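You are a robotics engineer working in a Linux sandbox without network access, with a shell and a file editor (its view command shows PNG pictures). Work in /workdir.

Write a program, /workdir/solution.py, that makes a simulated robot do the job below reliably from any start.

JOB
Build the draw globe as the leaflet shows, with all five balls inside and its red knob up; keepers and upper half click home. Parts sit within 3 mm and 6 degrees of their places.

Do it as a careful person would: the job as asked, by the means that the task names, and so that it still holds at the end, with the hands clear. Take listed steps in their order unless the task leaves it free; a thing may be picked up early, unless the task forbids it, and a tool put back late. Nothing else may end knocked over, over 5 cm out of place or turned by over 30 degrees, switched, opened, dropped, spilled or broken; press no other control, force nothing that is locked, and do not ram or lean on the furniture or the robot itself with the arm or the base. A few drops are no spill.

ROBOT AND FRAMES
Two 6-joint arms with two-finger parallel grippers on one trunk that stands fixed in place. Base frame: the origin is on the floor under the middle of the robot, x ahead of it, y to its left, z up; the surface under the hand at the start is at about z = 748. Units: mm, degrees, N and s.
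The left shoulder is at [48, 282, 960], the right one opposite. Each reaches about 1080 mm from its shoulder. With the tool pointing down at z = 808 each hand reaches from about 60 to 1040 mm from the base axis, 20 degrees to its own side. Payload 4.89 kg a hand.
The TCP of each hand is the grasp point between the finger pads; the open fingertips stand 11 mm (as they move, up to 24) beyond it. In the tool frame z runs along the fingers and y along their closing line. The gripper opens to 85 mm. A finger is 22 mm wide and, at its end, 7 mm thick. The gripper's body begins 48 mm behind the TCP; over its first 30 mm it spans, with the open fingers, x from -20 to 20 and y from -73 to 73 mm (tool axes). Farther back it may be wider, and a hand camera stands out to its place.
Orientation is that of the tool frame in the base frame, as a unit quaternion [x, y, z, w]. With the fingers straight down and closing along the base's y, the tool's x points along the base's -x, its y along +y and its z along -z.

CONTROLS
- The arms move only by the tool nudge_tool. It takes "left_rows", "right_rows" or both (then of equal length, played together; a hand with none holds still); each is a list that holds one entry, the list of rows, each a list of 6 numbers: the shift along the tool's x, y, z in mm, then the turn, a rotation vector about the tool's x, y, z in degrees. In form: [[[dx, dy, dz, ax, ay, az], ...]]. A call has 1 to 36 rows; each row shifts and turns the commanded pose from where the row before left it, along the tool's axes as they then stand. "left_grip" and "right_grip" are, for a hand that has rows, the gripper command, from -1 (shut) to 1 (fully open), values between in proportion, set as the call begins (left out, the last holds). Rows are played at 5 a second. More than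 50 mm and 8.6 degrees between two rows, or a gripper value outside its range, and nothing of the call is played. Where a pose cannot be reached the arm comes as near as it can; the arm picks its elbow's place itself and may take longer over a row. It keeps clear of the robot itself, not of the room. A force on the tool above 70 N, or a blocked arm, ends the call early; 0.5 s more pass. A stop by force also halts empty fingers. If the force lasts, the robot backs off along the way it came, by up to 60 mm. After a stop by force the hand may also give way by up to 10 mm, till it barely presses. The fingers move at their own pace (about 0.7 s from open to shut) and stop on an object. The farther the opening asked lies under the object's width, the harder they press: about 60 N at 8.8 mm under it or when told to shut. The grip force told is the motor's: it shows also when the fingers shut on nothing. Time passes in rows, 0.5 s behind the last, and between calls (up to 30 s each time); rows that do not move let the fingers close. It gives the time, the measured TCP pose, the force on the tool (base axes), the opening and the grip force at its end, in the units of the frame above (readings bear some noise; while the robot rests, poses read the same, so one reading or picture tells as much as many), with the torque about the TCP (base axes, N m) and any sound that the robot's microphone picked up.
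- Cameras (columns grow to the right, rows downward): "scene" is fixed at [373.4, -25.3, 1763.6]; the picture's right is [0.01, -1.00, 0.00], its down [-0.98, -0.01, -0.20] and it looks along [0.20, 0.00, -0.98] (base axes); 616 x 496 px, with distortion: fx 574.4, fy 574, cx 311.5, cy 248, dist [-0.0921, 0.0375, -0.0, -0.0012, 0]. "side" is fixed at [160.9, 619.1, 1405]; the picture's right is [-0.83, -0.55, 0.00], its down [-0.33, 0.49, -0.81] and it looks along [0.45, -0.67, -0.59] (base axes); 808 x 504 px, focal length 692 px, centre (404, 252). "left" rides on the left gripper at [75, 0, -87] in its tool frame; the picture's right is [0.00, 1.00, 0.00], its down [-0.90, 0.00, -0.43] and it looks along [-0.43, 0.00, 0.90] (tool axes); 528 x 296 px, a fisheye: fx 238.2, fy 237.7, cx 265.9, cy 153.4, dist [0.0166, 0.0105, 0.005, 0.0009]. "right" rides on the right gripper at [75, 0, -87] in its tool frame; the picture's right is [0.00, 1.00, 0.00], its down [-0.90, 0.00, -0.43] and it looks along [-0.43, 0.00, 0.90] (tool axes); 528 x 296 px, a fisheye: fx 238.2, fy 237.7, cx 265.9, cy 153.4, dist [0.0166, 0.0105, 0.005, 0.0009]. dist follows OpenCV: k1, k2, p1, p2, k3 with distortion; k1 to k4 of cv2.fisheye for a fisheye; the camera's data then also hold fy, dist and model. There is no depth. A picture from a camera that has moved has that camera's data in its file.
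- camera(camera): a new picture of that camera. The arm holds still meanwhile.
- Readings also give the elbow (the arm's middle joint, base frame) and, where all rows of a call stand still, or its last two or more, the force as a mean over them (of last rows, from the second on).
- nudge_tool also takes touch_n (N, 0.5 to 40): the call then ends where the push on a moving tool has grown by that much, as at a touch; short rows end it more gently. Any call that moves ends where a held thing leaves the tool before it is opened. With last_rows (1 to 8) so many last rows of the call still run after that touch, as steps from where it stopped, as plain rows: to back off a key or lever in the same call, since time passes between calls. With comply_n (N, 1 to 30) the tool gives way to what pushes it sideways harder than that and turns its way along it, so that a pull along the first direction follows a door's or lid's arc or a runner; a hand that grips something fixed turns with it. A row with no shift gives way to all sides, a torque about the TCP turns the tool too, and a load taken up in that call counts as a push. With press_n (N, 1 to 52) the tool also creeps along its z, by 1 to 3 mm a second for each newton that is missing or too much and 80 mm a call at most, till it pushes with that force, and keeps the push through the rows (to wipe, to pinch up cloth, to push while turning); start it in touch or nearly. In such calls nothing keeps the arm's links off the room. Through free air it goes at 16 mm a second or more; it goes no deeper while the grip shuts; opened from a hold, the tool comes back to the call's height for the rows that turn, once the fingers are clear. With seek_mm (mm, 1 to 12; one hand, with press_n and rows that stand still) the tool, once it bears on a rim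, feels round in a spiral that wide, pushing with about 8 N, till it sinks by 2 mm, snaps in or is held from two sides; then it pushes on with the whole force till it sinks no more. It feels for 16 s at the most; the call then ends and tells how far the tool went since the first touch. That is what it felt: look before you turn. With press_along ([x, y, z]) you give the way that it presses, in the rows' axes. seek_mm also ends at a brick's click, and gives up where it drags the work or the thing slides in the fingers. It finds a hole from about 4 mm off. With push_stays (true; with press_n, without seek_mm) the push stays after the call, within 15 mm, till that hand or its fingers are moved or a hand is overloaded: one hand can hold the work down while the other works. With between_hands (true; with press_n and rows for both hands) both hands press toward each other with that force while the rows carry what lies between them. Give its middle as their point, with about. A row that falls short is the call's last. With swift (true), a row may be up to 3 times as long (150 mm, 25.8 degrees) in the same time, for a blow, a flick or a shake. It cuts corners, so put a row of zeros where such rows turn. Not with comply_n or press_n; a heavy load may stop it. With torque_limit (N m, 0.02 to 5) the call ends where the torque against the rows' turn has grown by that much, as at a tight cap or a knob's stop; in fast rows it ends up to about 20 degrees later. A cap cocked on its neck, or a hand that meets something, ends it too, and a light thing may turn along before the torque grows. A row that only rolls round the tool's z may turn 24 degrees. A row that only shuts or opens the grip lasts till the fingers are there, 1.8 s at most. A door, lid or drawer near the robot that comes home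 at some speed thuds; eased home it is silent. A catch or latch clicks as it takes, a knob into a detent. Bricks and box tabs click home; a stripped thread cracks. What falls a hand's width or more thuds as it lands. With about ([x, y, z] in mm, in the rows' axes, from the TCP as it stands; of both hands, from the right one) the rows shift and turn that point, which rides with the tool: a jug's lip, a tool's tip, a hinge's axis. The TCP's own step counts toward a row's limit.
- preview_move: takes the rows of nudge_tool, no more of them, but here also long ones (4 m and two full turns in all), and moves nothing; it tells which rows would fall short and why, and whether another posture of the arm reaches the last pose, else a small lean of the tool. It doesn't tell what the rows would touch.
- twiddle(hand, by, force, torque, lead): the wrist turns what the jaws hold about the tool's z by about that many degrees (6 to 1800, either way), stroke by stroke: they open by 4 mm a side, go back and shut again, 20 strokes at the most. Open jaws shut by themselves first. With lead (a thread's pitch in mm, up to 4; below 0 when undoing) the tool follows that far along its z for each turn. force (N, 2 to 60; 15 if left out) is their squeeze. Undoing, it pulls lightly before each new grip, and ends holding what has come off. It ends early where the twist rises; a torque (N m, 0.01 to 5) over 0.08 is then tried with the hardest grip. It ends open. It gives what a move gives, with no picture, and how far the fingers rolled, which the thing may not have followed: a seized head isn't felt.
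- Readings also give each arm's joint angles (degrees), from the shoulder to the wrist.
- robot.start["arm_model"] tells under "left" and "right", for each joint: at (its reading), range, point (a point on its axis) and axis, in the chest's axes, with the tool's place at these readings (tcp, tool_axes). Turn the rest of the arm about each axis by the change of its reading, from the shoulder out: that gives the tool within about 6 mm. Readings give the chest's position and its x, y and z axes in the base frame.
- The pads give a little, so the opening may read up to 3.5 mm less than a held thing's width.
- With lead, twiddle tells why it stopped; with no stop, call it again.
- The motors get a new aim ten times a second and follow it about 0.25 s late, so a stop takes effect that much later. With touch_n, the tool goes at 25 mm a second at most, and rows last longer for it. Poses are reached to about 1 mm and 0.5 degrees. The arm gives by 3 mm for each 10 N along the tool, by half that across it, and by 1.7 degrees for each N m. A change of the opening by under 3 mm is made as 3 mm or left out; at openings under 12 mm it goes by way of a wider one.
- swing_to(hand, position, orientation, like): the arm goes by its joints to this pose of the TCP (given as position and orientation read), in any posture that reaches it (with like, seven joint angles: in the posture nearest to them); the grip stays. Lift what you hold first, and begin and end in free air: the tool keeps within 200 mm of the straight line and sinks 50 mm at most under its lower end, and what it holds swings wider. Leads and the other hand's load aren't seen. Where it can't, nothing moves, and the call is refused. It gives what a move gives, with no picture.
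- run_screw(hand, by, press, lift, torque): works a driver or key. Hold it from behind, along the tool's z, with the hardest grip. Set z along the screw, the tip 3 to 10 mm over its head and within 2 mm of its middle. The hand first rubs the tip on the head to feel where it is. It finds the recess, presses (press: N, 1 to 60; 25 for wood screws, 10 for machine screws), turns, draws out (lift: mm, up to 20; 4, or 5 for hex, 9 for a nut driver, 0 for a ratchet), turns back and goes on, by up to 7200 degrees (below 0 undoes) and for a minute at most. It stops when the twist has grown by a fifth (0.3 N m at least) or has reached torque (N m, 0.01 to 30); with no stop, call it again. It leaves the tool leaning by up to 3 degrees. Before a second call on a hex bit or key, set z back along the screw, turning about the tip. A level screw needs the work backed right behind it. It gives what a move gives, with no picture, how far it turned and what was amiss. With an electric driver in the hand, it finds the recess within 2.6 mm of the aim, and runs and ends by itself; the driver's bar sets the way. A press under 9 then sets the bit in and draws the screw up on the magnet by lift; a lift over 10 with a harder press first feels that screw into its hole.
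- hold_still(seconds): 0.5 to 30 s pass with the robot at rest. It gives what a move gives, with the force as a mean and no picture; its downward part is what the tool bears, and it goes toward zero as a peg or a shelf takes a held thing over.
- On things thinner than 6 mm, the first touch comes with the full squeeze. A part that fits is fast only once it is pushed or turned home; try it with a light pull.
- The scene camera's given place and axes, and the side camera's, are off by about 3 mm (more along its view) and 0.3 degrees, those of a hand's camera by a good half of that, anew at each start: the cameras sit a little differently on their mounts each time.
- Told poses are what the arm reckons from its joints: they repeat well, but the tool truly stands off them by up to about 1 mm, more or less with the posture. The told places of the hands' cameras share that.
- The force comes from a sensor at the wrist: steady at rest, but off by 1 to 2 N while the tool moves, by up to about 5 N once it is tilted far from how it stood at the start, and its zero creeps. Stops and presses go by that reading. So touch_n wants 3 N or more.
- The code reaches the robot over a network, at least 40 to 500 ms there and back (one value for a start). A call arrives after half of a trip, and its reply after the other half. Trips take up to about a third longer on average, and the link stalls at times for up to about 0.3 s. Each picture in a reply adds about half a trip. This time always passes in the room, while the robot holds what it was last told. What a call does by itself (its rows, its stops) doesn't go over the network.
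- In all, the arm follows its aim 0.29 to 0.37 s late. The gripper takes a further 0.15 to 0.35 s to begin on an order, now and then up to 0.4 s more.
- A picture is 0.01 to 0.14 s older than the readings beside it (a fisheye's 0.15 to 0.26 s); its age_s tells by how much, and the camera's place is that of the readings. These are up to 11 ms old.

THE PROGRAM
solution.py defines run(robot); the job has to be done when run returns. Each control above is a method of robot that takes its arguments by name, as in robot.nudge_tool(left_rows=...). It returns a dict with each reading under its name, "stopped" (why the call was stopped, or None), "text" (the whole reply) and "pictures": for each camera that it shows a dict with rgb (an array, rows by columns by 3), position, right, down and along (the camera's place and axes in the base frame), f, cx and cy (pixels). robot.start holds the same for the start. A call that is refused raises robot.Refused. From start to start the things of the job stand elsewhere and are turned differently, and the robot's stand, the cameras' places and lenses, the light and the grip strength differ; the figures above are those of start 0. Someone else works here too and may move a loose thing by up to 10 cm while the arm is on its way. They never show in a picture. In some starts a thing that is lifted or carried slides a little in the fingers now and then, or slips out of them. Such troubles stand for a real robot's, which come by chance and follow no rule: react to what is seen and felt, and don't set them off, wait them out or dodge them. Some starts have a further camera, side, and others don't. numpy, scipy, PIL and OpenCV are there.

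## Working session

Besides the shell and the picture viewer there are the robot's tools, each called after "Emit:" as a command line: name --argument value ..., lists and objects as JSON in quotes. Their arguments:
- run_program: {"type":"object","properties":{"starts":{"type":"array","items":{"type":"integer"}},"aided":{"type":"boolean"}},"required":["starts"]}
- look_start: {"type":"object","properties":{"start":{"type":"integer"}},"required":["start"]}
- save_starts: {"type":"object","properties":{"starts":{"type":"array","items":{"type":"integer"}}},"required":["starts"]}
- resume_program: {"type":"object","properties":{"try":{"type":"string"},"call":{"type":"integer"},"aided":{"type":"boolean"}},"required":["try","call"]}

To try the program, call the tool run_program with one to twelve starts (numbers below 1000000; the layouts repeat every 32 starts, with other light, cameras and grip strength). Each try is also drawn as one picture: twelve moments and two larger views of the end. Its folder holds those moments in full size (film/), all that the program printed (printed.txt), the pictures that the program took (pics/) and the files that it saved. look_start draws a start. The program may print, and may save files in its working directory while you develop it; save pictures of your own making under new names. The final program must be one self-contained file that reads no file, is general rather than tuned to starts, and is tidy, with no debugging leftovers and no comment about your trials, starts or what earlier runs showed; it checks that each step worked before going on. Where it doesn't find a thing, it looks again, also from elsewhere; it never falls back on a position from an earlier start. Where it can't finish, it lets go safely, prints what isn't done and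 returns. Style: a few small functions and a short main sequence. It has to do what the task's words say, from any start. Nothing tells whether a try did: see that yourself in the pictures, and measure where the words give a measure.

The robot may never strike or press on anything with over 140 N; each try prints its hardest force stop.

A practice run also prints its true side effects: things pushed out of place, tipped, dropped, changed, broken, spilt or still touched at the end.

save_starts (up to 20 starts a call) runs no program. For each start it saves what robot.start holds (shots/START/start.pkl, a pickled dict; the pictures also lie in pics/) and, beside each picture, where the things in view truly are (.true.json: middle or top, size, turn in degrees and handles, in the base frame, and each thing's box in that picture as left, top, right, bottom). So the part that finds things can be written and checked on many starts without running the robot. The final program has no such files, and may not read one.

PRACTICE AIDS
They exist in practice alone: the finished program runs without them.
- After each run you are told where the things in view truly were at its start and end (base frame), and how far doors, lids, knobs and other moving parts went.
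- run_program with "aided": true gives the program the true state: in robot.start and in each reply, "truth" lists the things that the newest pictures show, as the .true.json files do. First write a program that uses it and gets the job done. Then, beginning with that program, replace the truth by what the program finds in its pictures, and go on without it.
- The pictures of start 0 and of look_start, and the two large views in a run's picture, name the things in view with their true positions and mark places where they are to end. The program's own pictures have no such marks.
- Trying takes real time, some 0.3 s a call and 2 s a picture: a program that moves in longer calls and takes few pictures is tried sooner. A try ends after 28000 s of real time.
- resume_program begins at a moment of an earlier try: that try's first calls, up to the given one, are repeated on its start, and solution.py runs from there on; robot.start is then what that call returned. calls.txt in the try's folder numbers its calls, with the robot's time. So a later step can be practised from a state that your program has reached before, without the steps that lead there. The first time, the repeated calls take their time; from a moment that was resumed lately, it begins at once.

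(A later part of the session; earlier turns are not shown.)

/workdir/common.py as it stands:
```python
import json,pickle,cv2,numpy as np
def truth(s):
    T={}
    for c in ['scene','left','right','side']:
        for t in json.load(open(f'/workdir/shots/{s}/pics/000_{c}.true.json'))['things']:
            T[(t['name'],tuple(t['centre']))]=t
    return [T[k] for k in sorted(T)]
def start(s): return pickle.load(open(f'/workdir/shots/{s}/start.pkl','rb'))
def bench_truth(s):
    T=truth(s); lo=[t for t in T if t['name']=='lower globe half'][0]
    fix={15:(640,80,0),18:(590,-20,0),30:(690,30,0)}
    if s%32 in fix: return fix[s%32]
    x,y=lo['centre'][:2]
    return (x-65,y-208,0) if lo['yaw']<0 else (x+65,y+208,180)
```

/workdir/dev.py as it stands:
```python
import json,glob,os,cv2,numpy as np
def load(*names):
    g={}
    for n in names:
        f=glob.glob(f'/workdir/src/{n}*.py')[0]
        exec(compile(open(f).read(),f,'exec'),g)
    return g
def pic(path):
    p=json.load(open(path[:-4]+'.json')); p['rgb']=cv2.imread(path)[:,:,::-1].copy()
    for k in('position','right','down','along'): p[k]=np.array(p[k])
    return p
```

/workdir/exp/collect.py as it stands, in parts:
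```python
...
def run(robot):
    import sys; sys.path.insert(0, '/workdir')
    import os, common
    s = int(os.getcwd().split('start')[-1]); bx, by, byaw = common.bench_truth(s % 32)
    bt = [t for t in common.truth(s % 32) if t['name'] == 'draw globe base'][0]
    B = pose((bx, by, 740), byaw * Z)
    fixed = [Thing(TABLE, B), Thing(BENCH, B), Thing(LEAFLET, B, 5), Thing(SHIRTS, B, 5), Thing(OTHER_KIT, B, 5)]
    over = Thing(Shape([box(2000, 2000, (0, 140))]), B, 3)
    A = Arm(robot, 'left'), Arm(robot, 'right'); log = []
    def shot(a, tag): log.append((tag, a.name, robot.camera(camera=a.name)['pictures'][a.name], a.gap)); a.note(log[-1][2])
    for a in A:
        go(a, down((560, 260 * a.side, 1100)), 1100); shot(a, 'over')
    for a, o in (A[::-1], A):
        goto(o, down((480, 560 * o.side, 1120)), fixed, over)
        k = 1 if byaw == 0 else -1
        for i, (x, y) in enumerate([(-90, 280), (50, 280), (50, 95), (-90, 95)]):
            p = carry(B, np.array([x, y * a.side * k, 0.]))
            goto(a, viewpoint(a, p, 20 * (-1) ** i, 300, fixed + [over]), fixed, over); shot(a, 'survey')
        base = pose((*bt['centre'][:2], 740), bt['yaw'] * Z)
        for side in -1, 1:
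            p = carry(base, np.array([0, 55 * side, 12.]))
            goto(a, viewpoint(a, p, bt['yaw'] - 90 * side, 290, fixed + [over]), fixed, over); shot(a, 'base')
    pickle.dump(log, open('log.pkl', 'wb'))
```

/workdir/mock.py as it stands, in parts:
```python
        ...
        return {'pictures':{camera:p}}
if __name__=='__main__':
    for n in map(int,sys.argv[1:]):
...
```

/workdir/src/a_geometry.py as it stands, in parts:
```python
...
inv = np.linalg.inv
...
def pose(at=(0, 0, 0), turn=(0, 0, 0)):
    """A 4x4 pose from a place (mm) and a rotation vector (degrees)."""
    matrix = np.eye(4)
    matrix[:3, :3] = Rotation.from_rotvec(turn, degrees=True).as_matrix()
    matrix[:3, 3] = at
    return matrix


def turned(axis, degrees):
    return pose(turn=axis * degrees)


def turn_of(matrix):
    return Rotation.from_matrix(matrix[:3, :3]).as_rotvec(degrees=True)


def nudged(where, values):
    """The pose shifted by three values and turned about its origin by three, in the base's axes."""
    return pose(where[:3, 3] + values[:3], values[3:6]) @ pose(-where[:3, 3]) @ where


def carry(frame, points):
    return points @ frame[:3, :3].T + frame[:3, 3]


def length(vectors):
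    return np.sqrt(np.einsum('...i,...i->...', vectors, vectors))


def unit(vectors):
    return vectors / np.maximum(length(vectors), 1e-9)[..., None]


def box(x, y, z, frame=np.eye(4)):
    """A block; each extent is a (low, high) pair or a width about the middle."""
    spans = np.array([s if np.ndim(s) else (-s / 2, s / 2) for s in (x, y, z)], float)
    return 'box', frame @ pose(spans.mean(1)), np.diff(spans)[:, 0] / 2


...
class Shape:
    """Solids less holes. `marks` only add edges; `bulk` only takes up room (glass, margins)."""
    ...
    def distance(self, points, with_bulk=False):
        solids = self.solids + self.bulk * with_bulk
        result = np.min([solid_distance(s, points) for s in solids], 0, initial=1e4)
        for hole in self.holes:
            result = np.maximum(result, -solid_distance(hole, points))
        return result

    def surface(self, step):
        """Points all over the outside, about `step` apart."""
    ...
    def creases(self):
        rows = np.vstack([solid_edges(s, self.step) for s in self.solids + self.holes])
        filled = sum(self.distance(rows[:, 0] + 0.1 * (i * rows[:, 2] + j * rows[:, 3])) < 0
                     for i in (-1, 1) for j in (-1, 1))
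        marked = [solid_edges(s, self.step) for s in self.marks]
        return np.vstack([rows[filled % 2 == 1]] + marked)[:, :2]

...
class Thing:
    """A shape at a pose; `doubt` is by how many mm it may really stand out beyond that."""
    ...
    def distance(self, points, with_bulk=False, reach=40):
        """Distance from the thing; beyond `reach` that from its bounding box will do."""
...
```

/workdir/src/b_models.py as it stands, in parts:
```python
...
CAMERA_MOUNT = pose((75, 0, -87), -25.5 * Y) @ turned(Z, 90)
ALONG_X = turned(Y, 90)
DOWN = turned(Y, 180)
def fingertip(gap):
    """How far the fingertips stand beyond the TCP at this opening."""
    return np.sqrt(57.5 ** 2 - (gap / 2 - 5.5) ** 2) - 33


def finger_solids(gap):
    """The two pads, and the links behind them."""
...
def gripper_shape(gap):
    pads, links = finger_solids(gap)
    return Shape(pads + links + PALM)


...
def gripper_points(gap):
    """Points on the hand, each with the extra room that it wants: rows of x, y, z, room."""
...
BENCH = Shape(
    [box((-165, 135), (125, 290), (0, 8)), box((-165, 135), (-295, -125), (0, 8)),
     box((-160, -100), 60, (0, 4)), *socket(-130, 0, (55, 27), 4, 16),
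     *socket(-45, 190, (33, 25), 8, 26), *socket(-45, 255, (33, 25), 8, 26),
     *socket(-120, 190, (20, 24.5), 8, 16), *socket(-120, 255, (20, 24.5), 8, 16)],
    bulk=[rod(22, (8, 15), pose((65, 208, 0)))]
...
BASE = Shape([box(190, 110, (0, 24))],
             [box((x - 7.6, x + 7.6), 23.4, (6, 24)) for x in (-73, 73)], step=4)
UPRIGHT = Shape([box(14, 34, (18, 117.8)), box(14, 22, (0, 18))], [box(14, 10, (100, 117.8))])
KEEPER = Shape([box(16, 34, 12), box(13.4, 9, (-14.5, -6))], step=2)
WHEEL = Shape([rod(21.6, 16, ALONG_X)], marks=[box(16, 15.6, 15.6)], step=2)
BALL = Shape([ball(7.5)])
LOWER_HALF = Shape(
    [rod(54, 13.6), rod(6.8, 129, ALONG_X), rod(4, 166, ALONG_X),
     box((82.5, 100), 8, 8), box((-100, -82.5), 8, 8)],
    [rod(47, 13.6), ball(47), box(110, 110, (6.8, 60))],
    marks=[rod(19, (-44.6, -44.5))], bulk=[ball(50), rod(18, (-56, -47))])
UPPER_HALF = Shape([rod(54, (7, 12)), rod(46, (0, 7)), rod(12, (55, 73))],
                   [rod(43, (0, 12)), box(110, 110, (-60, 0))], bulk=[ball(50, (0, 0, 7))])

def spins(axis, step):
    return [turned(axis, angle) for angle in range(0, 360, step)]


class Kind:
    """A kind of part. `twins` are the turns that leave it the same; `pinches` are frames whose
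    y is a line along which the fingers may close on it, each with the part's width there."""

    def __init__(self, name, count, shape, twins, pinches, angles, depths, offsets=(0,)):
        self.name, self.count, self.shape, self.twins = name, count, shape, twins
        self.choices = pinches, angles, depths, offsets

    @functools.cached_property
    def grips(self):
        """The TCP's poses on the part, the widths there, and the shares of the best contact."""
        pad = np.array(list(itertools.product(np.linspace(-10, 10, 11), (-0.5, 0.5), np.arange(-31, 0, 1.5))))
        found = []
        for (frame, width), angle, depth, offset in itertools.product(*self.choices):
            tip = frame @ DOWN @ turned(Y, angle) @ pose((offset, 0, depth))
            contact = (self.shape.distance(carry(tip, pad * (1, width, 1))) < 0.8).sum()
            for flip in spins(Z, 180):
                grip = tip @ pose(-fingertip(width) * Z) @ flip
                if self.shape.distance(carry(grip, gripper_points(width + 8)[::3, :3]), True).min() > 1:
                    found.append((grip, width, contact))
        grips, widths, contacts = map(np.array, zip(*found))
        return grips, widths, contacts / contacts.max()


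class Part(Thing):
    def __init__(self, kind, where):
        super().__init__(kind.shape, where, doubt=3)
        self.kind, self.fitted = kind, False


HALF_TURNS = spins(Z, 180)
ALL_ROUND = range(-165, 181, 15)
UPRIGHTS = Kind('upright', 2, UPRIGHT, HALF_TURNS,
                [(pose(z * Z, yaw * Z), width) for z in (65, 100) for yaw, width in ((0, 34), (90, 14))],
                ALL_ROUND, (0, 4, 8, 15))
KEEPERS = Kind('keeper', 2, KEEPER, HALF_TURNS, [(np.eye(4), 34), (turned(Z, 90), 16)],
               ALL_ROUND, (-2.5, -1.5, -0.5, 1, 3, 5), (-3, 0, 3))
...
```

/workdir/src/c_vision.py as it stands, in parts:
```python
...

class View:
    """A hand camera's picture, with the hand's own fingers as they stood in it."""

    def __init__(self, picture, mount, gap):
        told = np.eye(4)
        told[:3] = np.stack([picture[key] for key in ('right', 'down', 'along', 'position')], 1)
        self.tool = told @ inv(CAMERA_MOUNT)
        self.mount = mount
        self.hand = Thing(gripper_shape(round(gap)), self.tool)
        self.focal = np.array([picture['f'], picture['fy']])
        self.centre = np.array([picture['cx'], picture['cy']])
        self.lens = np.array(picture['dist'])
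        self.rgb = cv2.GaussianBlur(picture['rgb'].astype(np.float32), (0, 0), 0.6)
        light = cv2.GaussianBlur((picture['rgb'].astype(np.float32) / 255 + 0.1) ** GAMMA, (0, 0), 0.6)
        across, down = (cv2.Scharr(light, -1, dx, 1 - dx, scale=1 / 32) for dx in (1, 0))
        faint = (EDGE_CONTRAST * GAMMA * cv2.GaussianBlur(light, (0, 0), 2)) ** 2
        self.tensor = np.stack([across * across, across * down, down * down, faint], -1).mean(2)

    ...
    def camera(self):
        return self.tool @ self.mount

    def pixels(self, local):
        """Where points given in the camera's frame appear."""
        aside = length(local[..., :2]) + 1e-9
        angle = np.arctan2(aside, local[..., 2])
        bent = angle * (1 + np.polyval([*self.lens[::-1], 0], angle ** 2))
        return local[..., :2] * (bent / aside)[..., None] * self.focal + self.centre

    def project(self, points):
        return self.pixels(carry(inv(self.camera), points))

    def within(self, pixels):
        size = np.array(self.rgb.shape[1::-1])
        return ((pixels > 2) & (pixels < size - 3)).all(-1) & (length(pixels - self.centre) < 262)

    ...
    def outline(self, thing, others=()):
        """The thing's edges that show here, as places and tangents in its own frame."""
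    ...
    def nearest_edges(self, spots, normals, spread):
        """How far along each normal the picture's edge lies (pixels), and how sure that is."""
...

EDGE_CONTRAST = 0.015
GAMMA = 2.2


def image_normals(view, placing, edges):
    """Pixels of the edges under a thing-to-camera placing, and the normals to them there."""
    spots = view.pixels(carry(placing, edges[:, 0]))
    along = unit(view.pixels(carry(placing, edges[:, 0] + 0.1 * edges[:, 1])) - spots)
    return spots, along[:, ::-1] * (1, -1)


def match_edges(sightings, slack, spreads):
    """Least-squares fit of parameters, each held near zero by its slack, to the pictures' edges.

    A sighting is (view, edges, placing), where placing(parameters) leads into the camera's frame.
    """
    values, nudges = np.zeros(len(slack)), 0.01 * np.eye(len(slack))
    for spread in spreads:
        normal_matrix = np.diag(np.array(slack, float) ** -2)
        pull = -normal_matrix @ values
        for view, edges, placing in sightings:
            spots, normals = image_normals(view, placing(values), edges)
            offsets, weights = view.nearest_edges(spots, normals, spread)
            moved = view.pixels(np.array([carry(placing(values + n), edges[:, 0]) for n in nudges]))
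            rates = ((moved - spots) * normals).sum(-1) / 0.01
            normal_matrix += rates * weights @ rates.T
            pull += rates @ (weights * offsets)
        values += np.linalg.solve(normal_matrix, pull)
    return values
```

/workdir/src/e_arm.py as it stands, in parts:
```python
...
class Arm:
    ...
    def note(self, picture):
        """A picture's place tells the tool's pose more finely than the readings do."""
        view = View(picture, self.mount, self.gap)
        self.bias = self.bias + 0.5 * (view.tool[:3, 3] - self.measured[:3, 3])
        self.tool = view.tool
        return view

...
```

```bash
cd /workdir && python - <<'E'
import common
for s in range(32):
    T=common.truth(s)
    print(s,' | '.join(f"{t['name'].split()[-1][:4] if 'half' not in t['name'] else t['name'][:3]} t{t['tilt']:.0f} z{t['foot_top_z'][0]:.0f}-{t['foot_top_z'][1]:.0f}" for t in T if t['name'] in('axle keeper','forked upright','hand wheel','lower globe half','upper globe half')))
print(common.truth(0)[0])
E
```

```text
0 keep t90 z748-764 | keep t90 z740-756 | upri t0 z740-857 | upri t1 z748-866 | whee t0 z740-783 | low t0 z748-811 | upp t0 z748-823
1 keep t90 z748-764 | keep t90 z740-756 | upri t0 z740-857 | upri t55 z739-820 | whee t0 z740-783 | low t0 z748-811 | upp t0 z748-823
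2 keep t90 z740-756 | keep t90 z740-756 | upri t0 z740-857 | upri t0 z740-857 | whee t0 z740-783 | low t0 z748-811 | upp t0 z748-823
3 keep t90 z740-756 | keep t90 z740-756 | upri t0 z740-857 | upri t0 z740-857 | whee t0 z740-783 | low t0 z748-811 | upp t0 z748-823
4 keep t90 z748-764 | keep t90 z748-764 | upri t0 z740-857 | upri t0 z748-865 | whee t0 z740-783 | low t0 z748-811 | upp t0 z748-823
5 keep t90 z740-756 | keep t90 z748-764 | upri t0 z740-857 | upri t0 z748-865 | whee t0 z740-783 | low t0 z748-811 | upp t0 z748-823
6 keep t90 z748-764 | keep t90 z748-764 | upri t0 z740-857 | upri t0 z740-857 | whee t0 z740-783 | low t0 z748-811 | upp t0 z748-823
7 keep t90 z740-756 | keep t90 z748-764 | upri t0 z740-857 | upri t0 z740-857 | whee t0 z740-783 | low t0 z748-811 | upp t0 z748-823
8 keep t90 z740-756 | keep t180 z740-761 | upri t0 z740-857 | upri t0 z748-865 | whee t0 z740-783 | low t0 z748-811 | upp t0 z748-823
9 keep t99 z740-771 | keep t90 z740-756 | upri t0 z740-857 | upri t0 z740-857 | whee t0 z740-783 | low t0 z748-811 | upp t0 z748-823
10 keep t90 z740-756 | keep t90 z740-756 | upri t0 z740-857 | upri t0 z748-865 | whee t0 z740-783 | low t0 z748-811 | upp t0 z748-823
11 keep t90 z740-756 | keep t90 z748-764 | upri t0 z740-857 | upri t0 z748-865 | whee t0 z740-783 | low t0 z748-811 | upp t1 z748-824
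12 keep t90 z740-756 | keep t90 z740-756 | upri t0 z740-857 | upri t0 z740-857 | whee t0 z740-783 | low t0 z748-811 | upp t0 z748-823
13 keep t90 z740-756 | keep t90 z748-764 | upri t0 z748-865 | upri t0 z748-865 | whee t0 z740-783 | low t0 z748-811 | upp t0 z748-823
14 keep t90 z740-756 | keep t90 z740-756 | upri t57 z739-816 | upri t0 z748-865 | whee t0 z740-783 | low t0 z748-811 | upp t0 z748-823
15 keep t90 z740-756 | keep t90 z740-756 | upri t0 z740-857 | upri t0 z740-857 | whee t0 z740-783 | low t2 z745-815 | upp t0 z748-823
16 keep t90 z740-756 | keep t90 z740-756 | upri t0 z740-857 | upri t0 z740-857 | whee t0 z740-783 | low t0 z748-811 | upp t0 z748-823
17 keep t90 z740-756 | keep t99 z740-770 | upri t0 z740-857 | upri t81 z740-773 | whee t90 z740-756 | low t0 z748-811 | upp t0 z748-823
18 keep t90 z740-756 | keep t90 z740-756 | upri t0 z748-865 | upri t0 z748-865 | whee t0 z740-783 | low t0 z748-811 | upp t0 z748-823
19 keep t90 z740-756 | keep t90 z748-764 | upri t0 z740-857 | upri t0 z740-857 | whee t0 z740-783 | low t0 z748-811 | upp t0 z748-823
20 keep t90 z740-756 | keep t90 z740-756 | upri t0 z740-857 | upri t0 z740-857 | whee t0 z740-783 | low t0 z748-811 | upp t0 z748-823
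21 keep t90 z740-756 | keep t90 z748-764 | upri t0 z740-857 | upri t0 z740-857 | whee t90 z740-756 | low t0 z748-811 | upp t0 z748-823
22 keep t90 z740-756 | keep t90 z748-764 | upri t0 z740-857 | upri t0 z740-857 | whee t0 z740-783 | low t0 z748-811 | upp t0 z748-823
23 keep t90 z740-756 | keep t90 z748-764 | upri t0 z748-865 | upri t0 z740-857 | whee t0 z740-783 | low t0 z748-811 | upp t0 z748-823
24 keep t90 z740-756 | keep t180 z740-761 | upri t0 z740-857 | upri t0 z740-857 | whee t0 z740-783 | low t0 z748-811 | upp t0 z748-823
25 keep t90 z748-764 | keep t90 z740-756 | upri t1 z748-866 | upri t0 z748-865 | whee t0 z740-783 | low t0 z748-811 | upp t0 z748-823
26 keep t90 z740-756 | keep t90 z740-756 | upri t0 z740-857 | upri t52 z735-833 | whee t0 z740-783 | low t0 z748-811 | upp t0 z748-823
27 keep t90 z740-756 | keep t88 z740-766 | upri t0 z748-865 | upri t0 z740-857 | whee t0 z740-783 | low t0 z748-811 | upp t0 z748-823
28 keep t90 z740-756 | keep t90 z740-765 | upri t0 z740-857 | upri t0 z740-857 | whee t0 z740-783 | low t0 z748-811 | upp t0 z748-823
29 keep t90 z740-756 | keep t90 z740-756 | upri t0 z740-857 | upri t0 z740-857 | whee t0 z740-783 | low t0 z748-811 | upp t0 z748-823
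30 keep t90 z740-756 | keep t90 z740-756 | upri t0 z740-857 | upri t0 z740-857 | whee t0 z740-783 | low t0 z748-811 | upp t0 z748-823
31 keep t90 z740-756 | keep t90 z740-756 | upri t0 z740-857 | upri t0 z748-865 | whee t0 z740-783 | low t0 z748-811 | upp t0 z748-823
{'name': 'axle keeper', 'centre': [483.0, 159.0, 756.0], 'size': [16.0, 34.0, 21.0], 'yaw': -108.0, 'tilt': 90, 'foot_top_z': [748.0, 764.0], 'box': [385, 396, 405, 426]}
```

```bash
cd /workdir && python - <<'E'
import re
b=open('src/b_models.py').read()
i=b.index('def spins(axis, step):')
b=b[:i]+'''def spins(axis, step):
    return [turned(axis, angle) for angle in range(0, 360, step)]


class Kind:
    """A kind of thing. It may lie in any of its `rests`; `twins` are the turns that leave it the
    same. `pinches` are frames whose y is a line along which the fingers may close on it, each
    with the width there; the fingers come in at the `angles`, `depths` and `offsets` about it."""

    def __init__(self, name, shape, colour, rests, twins, pinches=(), angles=(), depths=(), offsets=(0,)):
        self.name, self.shape, self.colour = name, shape, colour
        self.rests, self.twins = np.array(rests), np.array(twins)
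        self.choices = pinches, angles, depths, offsets
        self.size = length(shape.bounds[2])

    @functools.cached_property
    def probes(self):
        """Points inside it, just outside it and on its edges."""
        random = np.random.default_rng(0)
        _, frame, half = self.shape.bounds
        margin = 4 + self.size / 20
        points = carry(frame, random.uniform(-1, 1, (30000, 3)) * (half + margin + 2))
        depth = self.shape.distance(points)
        return (points[depth < -1.5][:60], points[np.abs(depth - margin) < 2][:60],
                random.permutation(self.shape.creases[:, 0])[:120])

    @functools.cached_property
    def grips(self):
        """The TCP's poses on the part, the widths there, and the shares of the best contact."""
        pad = np.array(list(itertools.product(np.linspace(-10, 10, 11), (-0.5, 0.5), np.arange(-31, 0, 1.5))))
        found = []
        for (frame, width), angle, depth, offset in itertools.product(*self.choices):
            tip = frame @ DOWN @ turned(Y, angle) @ pose((offset, 0, depth))
            contact = (self.shape.distance(carry(tip, pad * (1, width, 1))) < 0.8).sum()
            for flip in spins(Z, 180):
                grip = tip @ pose(-fingertip(width) * Z) @ flip
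                if self.shape.distance(carry(grip, gripper_points(width + 8)[::3, :3]), True).min() > 1:
                    found.append((grip, width, contact))
        grips, widths, contacts = map(np.array, zip(*found))
        return grips, widths, contacts / contacts.max()


class Part(Thing):
    def __init__(self, kind, where):
        super().__init__(kind.shape, where, doubt=3)
        self.kind, self.fitted = kind, False


DARK, WOOD, WALNUT, RED, YELLOW, EDGE = range(6)
LEVEL = [np.eye(4)]
ANY_FACE = spins(X, 90) + [turned(Y, 90), turned(Y, -90)]
HALF_TURNS = spins(Z, 180)
ALL_ROUND = range(-165, 181, 15)
BENCHES = Kind('bench', BENCH, WOOD, LEVEL, LEVEL)
BASES = Kind('base', BASE, WALNUT, LEVEL, HALF_TURNS)
UPRIGHTS = Kind('upright', UPRIGHT, WOOD, ANY_FACE, HALF_TURNS,
                [(pose(z * Z, yaw * Z), width) for z in (65, 100) for yaw, width in ((0, 34), (90, 14))],
                ALL_ROUND, (0, 4, 8, 15))
KEEPERS = Kind('keeper', KEEPER, DARK, ANY_FACE, HALF_TURNS, [(np.eye(4), 34), (turned(Z, 90), 16)],
               ALL_ROUND, (-2.5, -1.5, -0.5, 1, 3, 5), (-3, 0, 3))
WHEELS = Kind('hand wheel', WHEEL, DARK, [ALONG_X, *spins(X, 15)[:6]],
              [a @ b for a in spins(X, 90) for b in HALF_TURNS],
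              [(spin, 43) for spin in spins(X, 15)[:12]], ALL_ROUND, (-1, 2, 6, 10), (-4, 0, 4))
BALLS = Kind('ball', BALL, YELLOW, LEVEL, spins(Z, 45), [(spin, 15) for spin in spins(Z, 15)[:12]],
             (-45, -30, -15, 0, 15, 30, 45), (2, 3.5, 5), (-8, -5, 0, 5, 8))
LOWER_HALVES = Kind('lower half', LOWER_HALF, RED, LEVEL, HALF_TURNS,
                    [(turned(Z, side + yaw) @ pose(51 * Y), 8) for side in (0, 180) for yaw in (-40, -20, 0, 20, 40)],
                    (-15, 0, 15), (2, 4))
UPPER_HALVES = Kind('upper half', UPPER_HALF, RED, LEVEL, spins(Z, 30),
                    [(spin @ pose(66 * Z), 24) for spin in spins(Z, 15)[:12]], (-15, 0, 15), (4, 7))
'''
open('src/b_models.py','w').write(b)
c=open('src/c_vision.py').read()
c=c.replace('''

EDGE_CONTRAST = 0.015
GAMMA = 2.2
''','')
c=c.replace('''class View:
''','''EDGE_CONTRAST = 0.015
GAMMA = 2.2


def ramp(values, zero, one):
    return ((values - zero) / (one - zero)).clip(0, 1)


class View:
''')
c=c.replace('''    def pixels(self, local):''','''    @functools.cached_property
    def cues(self):
        """Per pixel: how much it looks like each colour and like an edge, and whether it counts."""
        logs = np.log(self.rgb + 8)
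        neutral = self.rgb[(np.abs(np.diff(logs)).max(-1) < 0.15) & (self.rgb.min(-1) > 110)]
        white = np.percentile(np.vstack([neutral, np.full((500, 3), 200)]), 70, axis=0)
        redness, yellowness = np.moveaxis(-np.diff(logs - np.log(white + 8)), -1, 0)
        light = (self.rgb / white).max(-1)
        edge = self.tensor[..., 0] + self.tensor[..., 2]
        cues = [ramp(light, 0.7, 0.5) * ramp(np.abs(redness), 0.13, 0.07) * ramp(yellowness, 0.2, 0.1),
                ramp(redness, 0.04, 0.1) * ramp(redness, 0.5, 0.35) * ramp(yellowness, 0.1, 0.2),
                ramp(light, 0.9, 0.7) * ramp(redness, 0.03, 0.1) * ramp(yellowness, 0.35, 0.22),
                ramp(redness - yellowness, 0.15, 0.45),
                ramp(yellowness - redness / 2, 0.35, 0.6) * ramp(light, 0.4, 0.6),
                cv2.GaussianBlur(edge / (edge + 8 * self.tensor[..., 3]), (0, 0), 0.8)]
        counts = self.within(np.moveaxis(np.indices(light.shape)[::-1], 0, -1)).astype(np.uint8)
        for solid in self.hand.shape.solids:
            local = carry(inv(self.mount), Shape([solid]).surface(10))
            spots = self.pixels(local[unit(local)[:, 2] > 0.2]).astype(np.int32)
            if len(spots):
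                cv2.fillConvexPoly(counts, cv2.convexHull(spots), 0)
        counts = cv2.erode(counts, np.ones((9, 9)))
        return np.stack([*cues, counts], -1).astype(np.float32) * counts[..., None]

    def pixels(self, local):''')
open('src/c_vision.py','w').write(c)
E
cat > t4.py <<'E'
from dev import *; from sv import *; import sys
g=load('a_','b_','c_'); globals().update(g)
rows=[]
for s,i in [(17,4),(8,0),(21,10),(16,7),(27,3)]:
    tag,n,p,gap=log(s)[i]; v=View(p,CAMERA_MOUNT,gap); c=v.cues
    a=p['rgb'][:,:,::-1]*(0.5+0.5*c[...,6:])
    b=np.stack([c[...,DARK],c[...,YELLOW],c[...,RED]],-1)*255
    d=np.stack([c[...,WALNUT],c[...,EDGE],c[...,WOOD]*.6],-1)*255
    rows.append(np.hstack([a,b,d]))
cv2.imwrite('v/m1.png',np.vstack(rows))
E
python t4.py
```

```text
[ WARN:0@0.579] global loadsave.cpp:1063 imwrite_ Unsupported depth image for selected encoder is fallbacked to CV_8U.
```

View /workdir/v/m1.png

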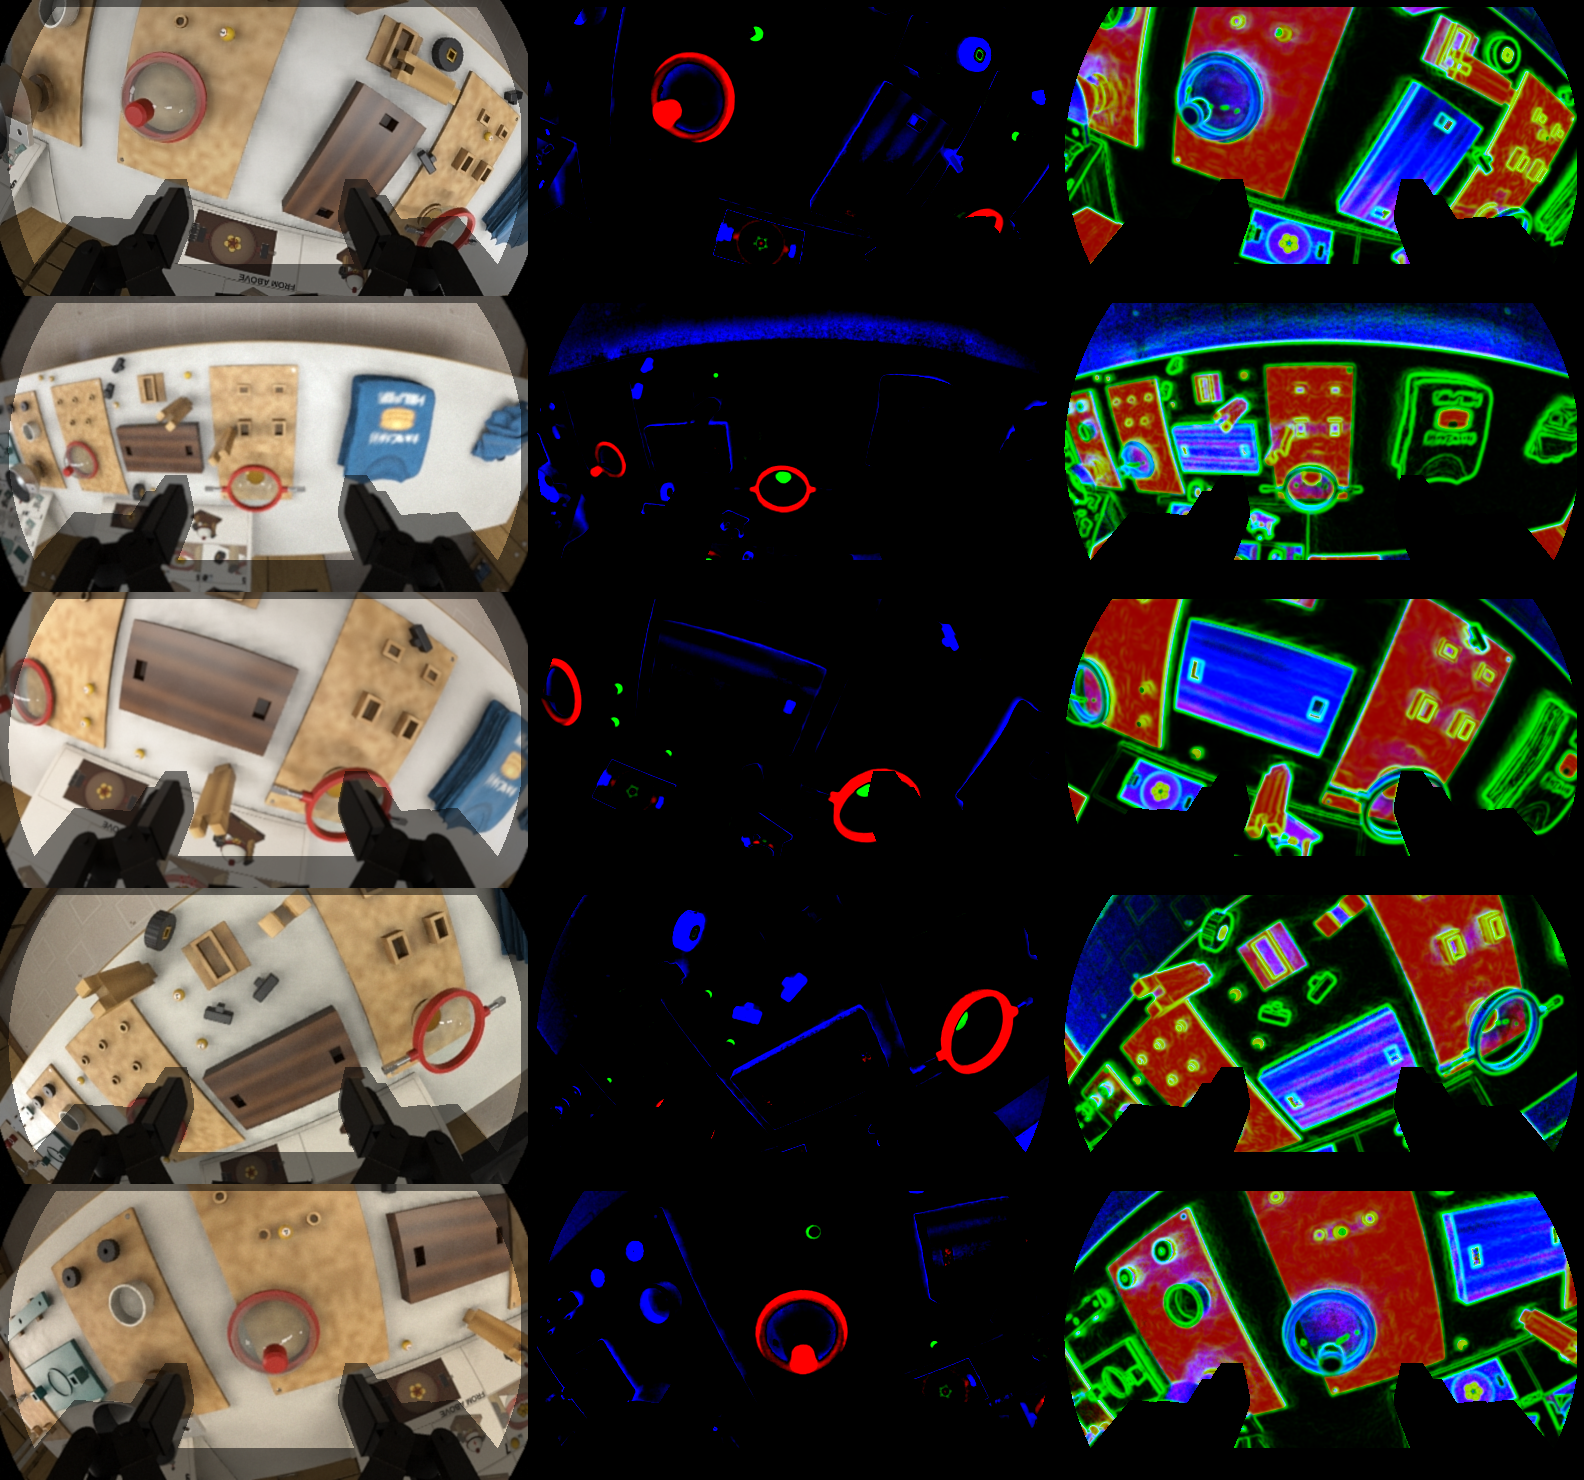

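```bash
cd /workdir && cat > src/d_find.py <<'E'


# ------------------------------------------------------------------ finding things

class Evidence:
    """A block of space; each cell holds the mean of the cues that the views show there."""

    def __init__(self, views, region, step):
        _, frame, half = region
        self.views, self.step = views, step
        cells = np.moveaxis(np.indices((2 * half / step).astype(int) + 1), 0, -1)
        self.frame = frame @ pose(-half) @ np.diag([step, step, step, 1])
        self.places = carry(self.frame, cells).astype(np.float32)
        total = 0
        for view in views:
            local = carry(inv(view.camera).astype(np.float32), self.places.reshape(len(cells), -1, 3))
            cues = cv2.remap(view.cues, view.pixels(local).astype(np.float32), None, cv2.INTER_LINEAR)
            total += cues * (300 / length(local).clip(200))[..., None] ** 3
        self.cues = (total / (total[..., -1:] + 0.15)).reshape(*cells.shape[:3], -1)

    def explain(self, thing):
        """Takes a known thing's room out of the evidence."""
        depth = thing.distance(self.places, True, reach=self.step)
        self.cues[depth < self.step] = 0
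        self.cues[depth < -self.step / 2] = -0.5

    def score(self, kind, poses):
        cells = (inv(self.frame) @ poses).astype(np.float32)
        means = []
        for points, cue in zip(kind.probes, (kind.colour, kind.colour, EDGE)):
            at = cells[:, :3, :3] @ points.T.astype(np.float32) + cells[:, :3, 3:] + 0.5
            at = np.ravel_multi_index(at.astype(np.int32).transpose(1, 0, 2), self.cues.shape[:3], mode='clip')
            means.append(self.cues.reshape(-1, self.cues.shape[3])[at, cue])
        inside, outside, edges = means
        return (inside.mean(1) - 0.7 * outside.clip(0).mean(1) + 1.5 * edges.sum(1) / max(1, edges.shape[1]))

    def guesses(self, kind, count=8, swarm=12000):
        """The likeliest different poses, by hill climbing from many places of the right colour."""
        random = np.random.default_rng(0)
        odds = (self.cues[..., kind.colour].clip(0) ** 3 * (0.1 + self.cues[..., EDGE].clip(0))).ravel() + 1e-9
        seeds = self.places.reshape(-1, 3)[random.choice(len(odds), swarm, p=odds / odds.sum(dtype=float))]
        free = np.array([len(kind.rests) > 1] * 2 + [True]) * (random.random((swarm, 1)) < 0.4) | (Z > 0)
        turns = (Rotation.from_rotvec(random.normal(0, 0.4, (swarm, 3)) * free)
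                 * Rotation.from_rotvec(random.uniform(0, 2 * np.pi, (swarm, 1)) * Z))
        poses = random.choice(kind.rests, swarm)
        poses[:, :3, :3] = turns.as_matrix() @ poses[:, :3, :3]
        poses[:, :3, 3] = seeds - np.einsum('nij,nj->ni', poses[:, :3, :3], random.choice(kind.probes[0], swarm))
        scores, middle = self.score(kind, poses), kind.shape.bounds[1][:3, 3]
        for stride in np.geomspace(3 + kind.size / 8, 0.7, 60):
            keep = np.argsort(-scores)[:int(0.9 * len(scores)) + 40]
            poses, scores, free = poses[keep], scores[keep], free[keep]
            steps = random.normal(0, stride, (2, len(poses), 3)) * (random.random((2, len(poses), 3)) < 0.6)
            trials = poses.copy()
            trials[:, :3, :3] = Rotation.from_rotvec(steps[0] * free / kind.size).as_matrix() @ poses[:, :3, :3]
            trials[:, :3, 3] += steps[1] + (poses - trials)[:, :3, :3] @ middle
            tried = self.score(kind, trials)
            poses[tried > scores], scores = trials[tried > scores], np.maximum(tried, scores)
        found = []
        for where in poses[np.argsort(-scores)]:
            if len(found) < count and all(kind.apart(where, other) > 5 for other in found):
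                found.append(where)
        return found


def edge_share(thing, views, others=()):
    """How much of the thing's outline the pictures bear out."""
    weights = [np.zeros(5)]
    for view in views:
        edges = view.outline(thing, others)
        if len(edges):
            weights.append(view.nearest_edges(*image_normals(view, inv(view.camera) @ thing.pose, edges), 0.8)[1])
    return np.concatenate(weights).mean()


def refine(thing, views, others, slack):
    """Moves the thing, within about `slack` (three shifts, three turns), onto the pictures' edges."""
    for spreads in (3, 2, 1.5), (1, 1, 0.7, 0.7):
        sightings = [(view, view.outline(thing, others), lambda values, view=view:
                      inv(view.camera) @ nudged(thing.pose, values)) for view in views]
        thing.pose = nudged(thing.pose, match_edges(sightings, slack, spreads))
E
python - <<'E'
b=open('/workdir/src/b_models.py').read()
b=b.replace('''    @functools.cached_property
    def probes(self):''','''    def apart(self, one, other):
        """By how many mm two poses of it differ."""
        turn = (inv(one) @ other @ self.twins)[:, :3, :3] - np.eye(3)
        return length(one[:3, 3] - other[:3, 3]) + self.size * length(length(turn)).min() / 2

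    @functools.cached_property
    def probes(self):''')
open('/workdir/src/b_models.py','w').write(b)
c=open('/workdir/src/c_vision.py').read()
c=c.replace("for view, edges, placing in sightings:\n","for view, edges, placing in (sighting for sighting in sightings if len(sighting[1])):\n")
open('/workdir/src/c_vision.py','w').write(c)
E
cat > t5.py <<'E'
from dev import *; from sv import *; import sys,time
g=load('a_','b_','c_','d_'); globals().update(g)
np.set_printoptions(precision=1,suppress=True,linewidth=220)
for s in map(int,sys.argv[1:]) if sys.argv[1:] else SETS:
    L=log(s); V=[View(p,CAMERA_MOUNT,gap) for t,n,p,gap in L if t=='over']
    t0=time.time()
    E=Evidence(V,box((300,1050),1300,(738,760)),4); t1=time.time()
    G=E.guesses(BENCHES); t2=time.time()
    print(s,common.bench_truth(s),f'{t1-t0:.1f} {t2-t1:.1f}')
    for w in G[:4]:
        t=Thing(BENCH,w.copy()); t.pose[2,3]=740; refine(t,V,[],(5,5,.1,.01,.01,2))
        print('   ',w[:3,3],turn_of(w)[2].round(1),E.score(BENCHES,w[None]).round(2).tolist(),'->',t.pose[:3,3],turn_of(t.pose)[2].round(1),edge_share(t,V).round(2))
E
python t5.py 1 14 17 27
```

```text
1 (640.0, -20.0, 0) 0.2 0.7
    [637.2 -19.4 745.7] 0.2 [0.8999999761581421] -> [636.3 -21.7 740.2] -0.1 0.52
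    [636.4 -19.6 741.2] -0.1 [0.8899999856948853] -> [636.3 -21.7 740.2] -0.1 0.52
    [634.8 -20.3 743.8] 0.8 [0.8799999952316284] -> [636.3 -21.7 740.2] -0.1 0.52
    [640.5 -19.2 738.3] 1.1 [0.8700000047683716] -> [636.3 -21.7 740.2] -0.1 0.52
14 (710.0, -30.0, 180) 0.1 0.7
    [706.  -30.  741.3] -179.3 [0.7900000214576721] -> [707.1 -29.7 739.7] -179.8 0.53
    [711.5 -28.1 732.2] -180.0 [0.7900000214576721] -> [707.2 -29.7 739.7] -179.8 0.53
    [708.6 -30.  695.6] -179.8 [0.7799999713897705] -> [707.1 -29.7 739.7] -179.8 0.53
    [713.3 -30.4 718.2] -179.3 [0.7799999713897705] -> [707.3 -29.6 739.7] -179.8 0.53
17 (640.0, -20.0, 0) 0.1 0.7
    [636.5 -18.8 745.5] 0.2 [0.9599999785423279] -> [637.5 -18.9 740.7] -0.1 0.44
    [637.6 -18.3 791.1] 0.1 [0.8999999761581421] -> [637.6 -18.7 740.7] -0.1 0.44
    [636.3 -19.1 767.2] 0.0 [0.8999999761581421] -> [637.5 -19.  740.7] -0.1 0.43
    [636.1 -20.4 803.7] -0.2 [0.8999999761581421] -> [637.5 -19.5 740.8] -0.1 0.42
27 (690.0, 130.0, 0) 0.1 0.7
    [692.4 130.7 708.4] 0.2 [0.9399999976158142] -> [689.9 129.2 739.5] -0.0 0.51
    [692.7 131.  649.8] 0.4 [0.9399999976158142] -> [689.9 129.2 739.5] -0.0 0.51
    [691.5 130.5 737.9] 0.1 [0.9399999976158142] -> [689.9 129.2 739.5] -0.0 0.51
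    [692.4 131.2 702.9] 0.3 [0.9399999976158142] -> [689.9 129.2 739.5] -0.0 0.51
```

```bash
cd /workdir && python - <<'E'
d=open('/workdir/src/d_find.py').read()
d=d.replace('''        self.cues = (total / (total[..., -1:] + 0.15)).reshape(*cells.shape[:3], -1)
''','''        self.cues = (total / (total[..., -1:] + 0.15)).reshape(*cells.shape[:3], -1)
        self.cues[[0, -1]] = self.cues[:, [0, -1]] = self.cues[:, :, [0, -1]] = -0.5
''')
d=d.replace('''        self.cues[depth < self.step] = 0
        self.cues[depth < -self.step / 2] = -0.5
''','''        self.cues[depth < 1.5] = 0
        self.cues[depth < -1.5] = -0.5
''')
d+='''

def calibrate(arms, views, things):
    """Fits how the cameras sit on the hands, along with things that stand flat on the table."""
    slack = (1.5, 1.5, 1.5, 0.3, 0.3, 0.3) * len(arms) + (3, 3, 0.2, 0.01, 0.01, 2) * len(things)
    for spreads in (3, 2, 2), (1.5, 1, 1), (0.7, 0.7):
        sightings = [(view, view.outline(thing, [t for t in things if t is not thing]),
                      lambda values, view=view, thing=thing, a=6 * a, t=6 * t:
                      inv(view.camera @ pose(values[a:a + 3], values[a + 3:a + 6])) @ nudged(thing.pose, values[t:]))
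                     for a, arm in enumerate(arms) for view in views if view.arm is arm
                     for t, thing in enumerate(things, len(arms))]
        values = match_edges(sightings, slack, spreads).reshape(-1, 6)
        for arm, row in zip(arms, values):
            arm.mount = arm.mount @ pose(row[:3], row[3:])
        for thing, row in zip(things, values[len(arms):]):
            thing.pose = nudged(thing.pose, row)
'''
open('/workdir/src/d_find.py','w').write(d)
c=open('/workdir/src/c_vision.py').read()
c=c.replace("def __init__(self, picture, mount, gap):","def __init__(self, picture, arm):")
c=c.replace("        self.mount = mount\n        self.hand = Thing(gripper_shape(round(gap)), self.tool)","        self.arm, self.hand = arm, Thing(gripper_shape(round(arm.gap)), self.tool)")
c=c.replace("self.tool @ self.mount","self.tool @ self.arm.mount").replace("inv(self.mount)","inv(self.arm.mount)")
open('/workdir/src/c_vision.py','w').write(c)
e=open('/workdir/src/e_arm.py').read()
e=e.replace("View(picture, self.mount, self.gap)","View(picture, self)")
open('/workdir/src/e_arm.py','w').write(e)
E
cat > t5.py <<'E'
from dev import *; from sv import *; import sys,time,types
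g=load('a_','b_','c_','d_'); globals().update(g)
np.set_printoptions(precision=2,suppress=True,linewidth=220)
FLAT=(5,5,.1,.01,.01,2)
def setup(s,verbose=False):
    L=log(s); A={n:types.SimpleNamespace(mount=CAMERA_MOUNT,gap=85) for n in('left','right')}
    V=[View(p,A[n]) for t,n,p,gap in L]; O=V[:2]
    E=Evidence(O,box((300,1050),1300,(736,768)),4)
    C=[]
    for w in E.guesses(BENCHES,2):
        for flip in np.eye(4),pose((-30,0,0),180*Z):
            t=Thing(BENCH,w@flip); t.pose[2,3]=740; refine(t,O,[],FLAT); C.append((edge_share(t,O),t))
    bench=max(C,key=lambda c:c[0])[1]
    E=Evidence(V,box((-210,170),500,(-4,32),bench.pose),4); D=[]
    for w in E.guesses(BASES,3):
        t=Thing(BASE,w); t.pose[2,3]=740; refine(t,V,[],FLAT); D.append((edge_share(t,V),t))
    base=max(D,key=lambda c:c[0])[1]
    t0=time.time(); calibrate(list(A.values()),V,[bench,base])
    bt=[t for t in common.truth(s) if t['name']=='draw globe base'][0]
    if verbose:
        print(s,np.array([c[0] for c in C]),np.array([c[0] for c in D]),'bench',bench.pose[:3,3]-[*common.bench_truth(s)[:2],740],turn_of(bench.pose)[2].round(1),'base',base.pose[:3,3]+12*Z-bt['centre'],((turn_of(base.pose)[2]-bt['yaw']+90)%180-90).round(1),edge_share(bench,V).round(2),edge_share(base,V).round(2),f'{time.time()-t0:.1f}')
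        print('      ',*[np.r_[a.mount[:3,3]-CAMERA_MOUNT[:3,3],turn_of(inv(CAMERA_MOUNT)@a.mount)] for a in A.values()])
    return V,bench,base,A
if __name__=='__main__':
    for s in map(int,sys.argv[1:]) if sys.argv[1:] else SETS:
        V,bench,base,A=setup(s,True); pickle.dump((bench.pose,base.pose,{n:a.mount for n,a in A.items()}),open(f'/tmp/cal{s}.pkl','wb'))
E
time python t5.py
```

```text
1 [0.52 0.26 0.52 0.26] [0.55 0.56 0.55] bench [-0.56 -1.09  0.19] -0.0 base [-1.1  -0.96  0.63] -0.0 0.57 0.74 2.2
       [-2.74  0.31  1.2  -0.02  0.04 -0.11] [-1.17 -1.58 -2.08 -0.15 -0.01 -0.01]
3 [0.51 0.36 0.51 0.35] [0.65 0.65 0.65] bench [ 0.84 -0.99 -0.73] -0.3 base [ 1.38 -1.07 -0.62] -0.1 0.55 0.68 2.1
       [ 0.2   1.34 -0.11 -0.27 -0.08  0.03] [-0.89  1.    1.13 -0.07 -0.02  0.31]
5 [0.52 0.37 0.52 0.37] [0.55 0.55 0.55] bench [-0.79 -0.39  0.34] -0.0 base [-0.53 -0.35  0.6 ] -0.1 0.55 0.68 2.1
       [-0.28  1.87 -2.58  0.05  0.18  0.29] [ 1.93 -0.55 -0.65 -0.2  -0.04 -0.05]
8 [0.53 0.34 0.53 0.33] [0.63 0.63 0.63] bench [-0.17 -0.65 -0.9 ] 0.0 base [-0.13 -0.57 -0.55] 0.0 0.53 0.69 2.2
       [-0.75  0.66  0.38 -0.08  0.04  0.15] [ 1.29 -0.15 -1.43 -0.2  -0.    0.13]
9 [0.45 0.28 0.45 0.28] [0.53 0.49 0.53] bench [ 0.42 -1.06 -1.41] -0.1 base [ 0.57 -1.1  -1.1 ] -0.1 0.59 0.7 2.1
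       [ 1.06 -2.11 -1.63 -0.17  0.13  0.04] [ 2.26  2.89  0.16 -0.17  0.06  0.25]
14 [0.53 0.31 0.53 0.31] [0.57 0.58 0.57] bench [-0.77  0.73 -0.9 ] -179.8 base [-0.64  0.03 -0.78] 0.1 0.61 0.74 2.1
       [-1.09 -0.35  0.58 -0.09  0.09 -0.24] [ 2.44 -0.66 -1.95 -0.22 -0.03 -0.08]
15 [0.56 0.31 0.56 0.31] [0.65 0.65 0.65] bench [-0.95 -1.41 -0.45] -0.1 base [-0.81 -1.29 -0.32] -0.1 0.6 0.75 2.1
       [-0.8   0.55  0.87 -0.02 -0.05  0.08] [-0.12 -0.6   1.   -0.32  0.11  0.08]
16 [0.52 0.31 0.52 0.31] [0.48 0.48 0.48] bench [-1.25  0.72 -0.26] -179.8 base [-1.25  0.64 -0.09] 0.3 0.56 0.7 2.0
       [-0.92  1.57  0.57 -0.13  0.21 -0.15] [ 2.62  1.25 -0.77 -0.37 -0.01 -0.2 ]
17 [0.44 0.35 0.43 0.35] [0.55 0.55 0.55] bench [-0.44  0.44  0.85] -0.0 base [-0.86  0.99  1.21] 0.3 0.59 0.74 2.0
       [ 0.48  0.57 -0.93 -0.12  0.28 -0.05] [-0.08  0.01 -0.17 -0.2  -0.22 -0.11]
21 [0.51 0.33 0.51 0.33] [0.53 0.53 0.53] bench [0.49 0.42 0.78] 0.0 base [0.72 0.35 1.08] 0.0 0.59 0.72 2.1
       [ 0.67  2.15 -2.21 -0.19  0.2  -0.08] [ 2.05  0.29  1.64 -0.29 -0.01  0.06]
24 [0.56 0.32 0.56 0.32] [0.65 0.65 0.65] bench [-0.01  0.37 -0.15] 0.0 base [-0.08  0.41 -0.15] -0.0 0.63 0.74 2.1
       [ 0.51  0.8  -0.54 -0.21  0.05 -0.07] [-0.77  1.48  1.31 -0.33 -0.12 -0.05]
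27 [0.51 0.34 0.51 0.34] [0.58 0.58 0.58] bench [0.35 0.01 0.31] 0.0 base [0.74 0.06 0.41] 0.0 0.57 0.73 2.0
       [ 1.9   0.41 -2.33 -0.17 -0.02 -0.07] [ 1.56  2.72  1.38 -0.21  0.    0.02]
real	1m8.932s
user	1m8.657s
sys	0m0.452s
```

```bash
cd /workdir && cat > t6.py <<'E'
from t5 import *
def cached(s):
    bp,sp,M=pickle.load(open(f'/tmp/cal{s}.pkl','rb'))
    A={n:types.SimpleNamespace(mount=M[n],gap=85) for n in M}
    return [View(p,A[n]) for t,n,p,gap in log(s)],Thing(BENCH,bp),Thing(BASE,sp),A
if __name__=='__main__':
  R=[]
  for s in SETS:
    V,bench,base,A=cached(s); out=[]
    for n,a in A.items():
        W=[v for v in V if v.arm is a]; sh=Shape(finger_solids(85)[0],step=1.5)
        S=[]
        for v in W:
            e=v.outline(Thing(sh,v.tool)); e=e[e[:,0,2]>-8]
            for side in (1,-1):
                S.append((v,e[e[:,0,1]*side>0],lambda x,side=side: inv(a.mount)@pose(x[:3]+side*x[3]*Y)))
        x=match_edges(S,(3,3,3,1),(4,3,2,1.5,1,1)); out.append(x); R.append([*x,bench.pose[2,3]-740])
    print(s,*out,(bench.pose[2,3]-740).round(2),np.mean([gap for *_,gap in log(s)]).round(2))
  R=np.array(R); print(R.mean(0),R.std(0),np.corrcoef(R[:,2],R[:,4])[0,1])
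  im=cv2.resize(log(s)[4][2]['rgb'][:,:,::-1],None,fx=3,fy=3,interpolation=cv2.INTER_CUBIC); im=(255*(im/255)**.5).astype(np.uint8)
  v=V[4]
  for p in v.project(carry(v.tool,v.outline(Thing(sh,v.tool))[:,0])): cv2.circle(im,tuple(((p+.5)*3).astype(int).tolist()),1,(0,255,0),-1)
  cv2.imwrite('v/m1.png',im[450:,200:1400])
E
python t6.py
```

```text
1 [-3.39  0.37  2.42  1.7 ] [-4.21 -2.13  3.8   1.83] 0.19 85.2
3 [-3.45  0.23  3.84  1.93] [-3.65  0.93  4.96  1.84] -0.73 85.0
5 [-3.12  1.38  1.74  1.66] [-3.64 -1.49  3.59  1.76] 0.34 85.1
8 [-3.99  0.55  4.13  1.84] [-3.67 -1.06  5.45  1.73] -0.9 85.1
9 [-2.29 -0.78  3.36  1.58] [-3.14  0.88  5.66  1.89] -1.41 85.2
14 [-3.42  0.55  3.41  1.76] [-2.64  0.02  5.3   1.7 ] -0.9 85.1
15 [-3.23  0.26  3.36  1.78] [-3.2  -0.39  4.    1.71] -0.45 85.1
16 [-3.32  1.15  3.31  1.94] [-3.28 -0.23  4.2   1.8 ] -0.26 85.1
17 [-3.33  0.95  2.16  1.79] [-3.47 -0.24  3.6   1.75] 0.85 85.3
21 [-3.82 -0.06  2.38  1.96] [-2.93  0.71  3.3   1.87] 0.78 85.2
24 [-3.57  0.19  2.88  1.75] [-2.56  0.35  4.04  1.77] -0.15 85.3
27 [-3.26 -0.19  2.29  1.85] [-2.26  1.2   3.53  1.88] 0.31 85.1
[-3.29  0.13  3.61  1.79 -0.19] [0.47 0.84 1.01 0.09 0.68] -0.6632683752375947
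```

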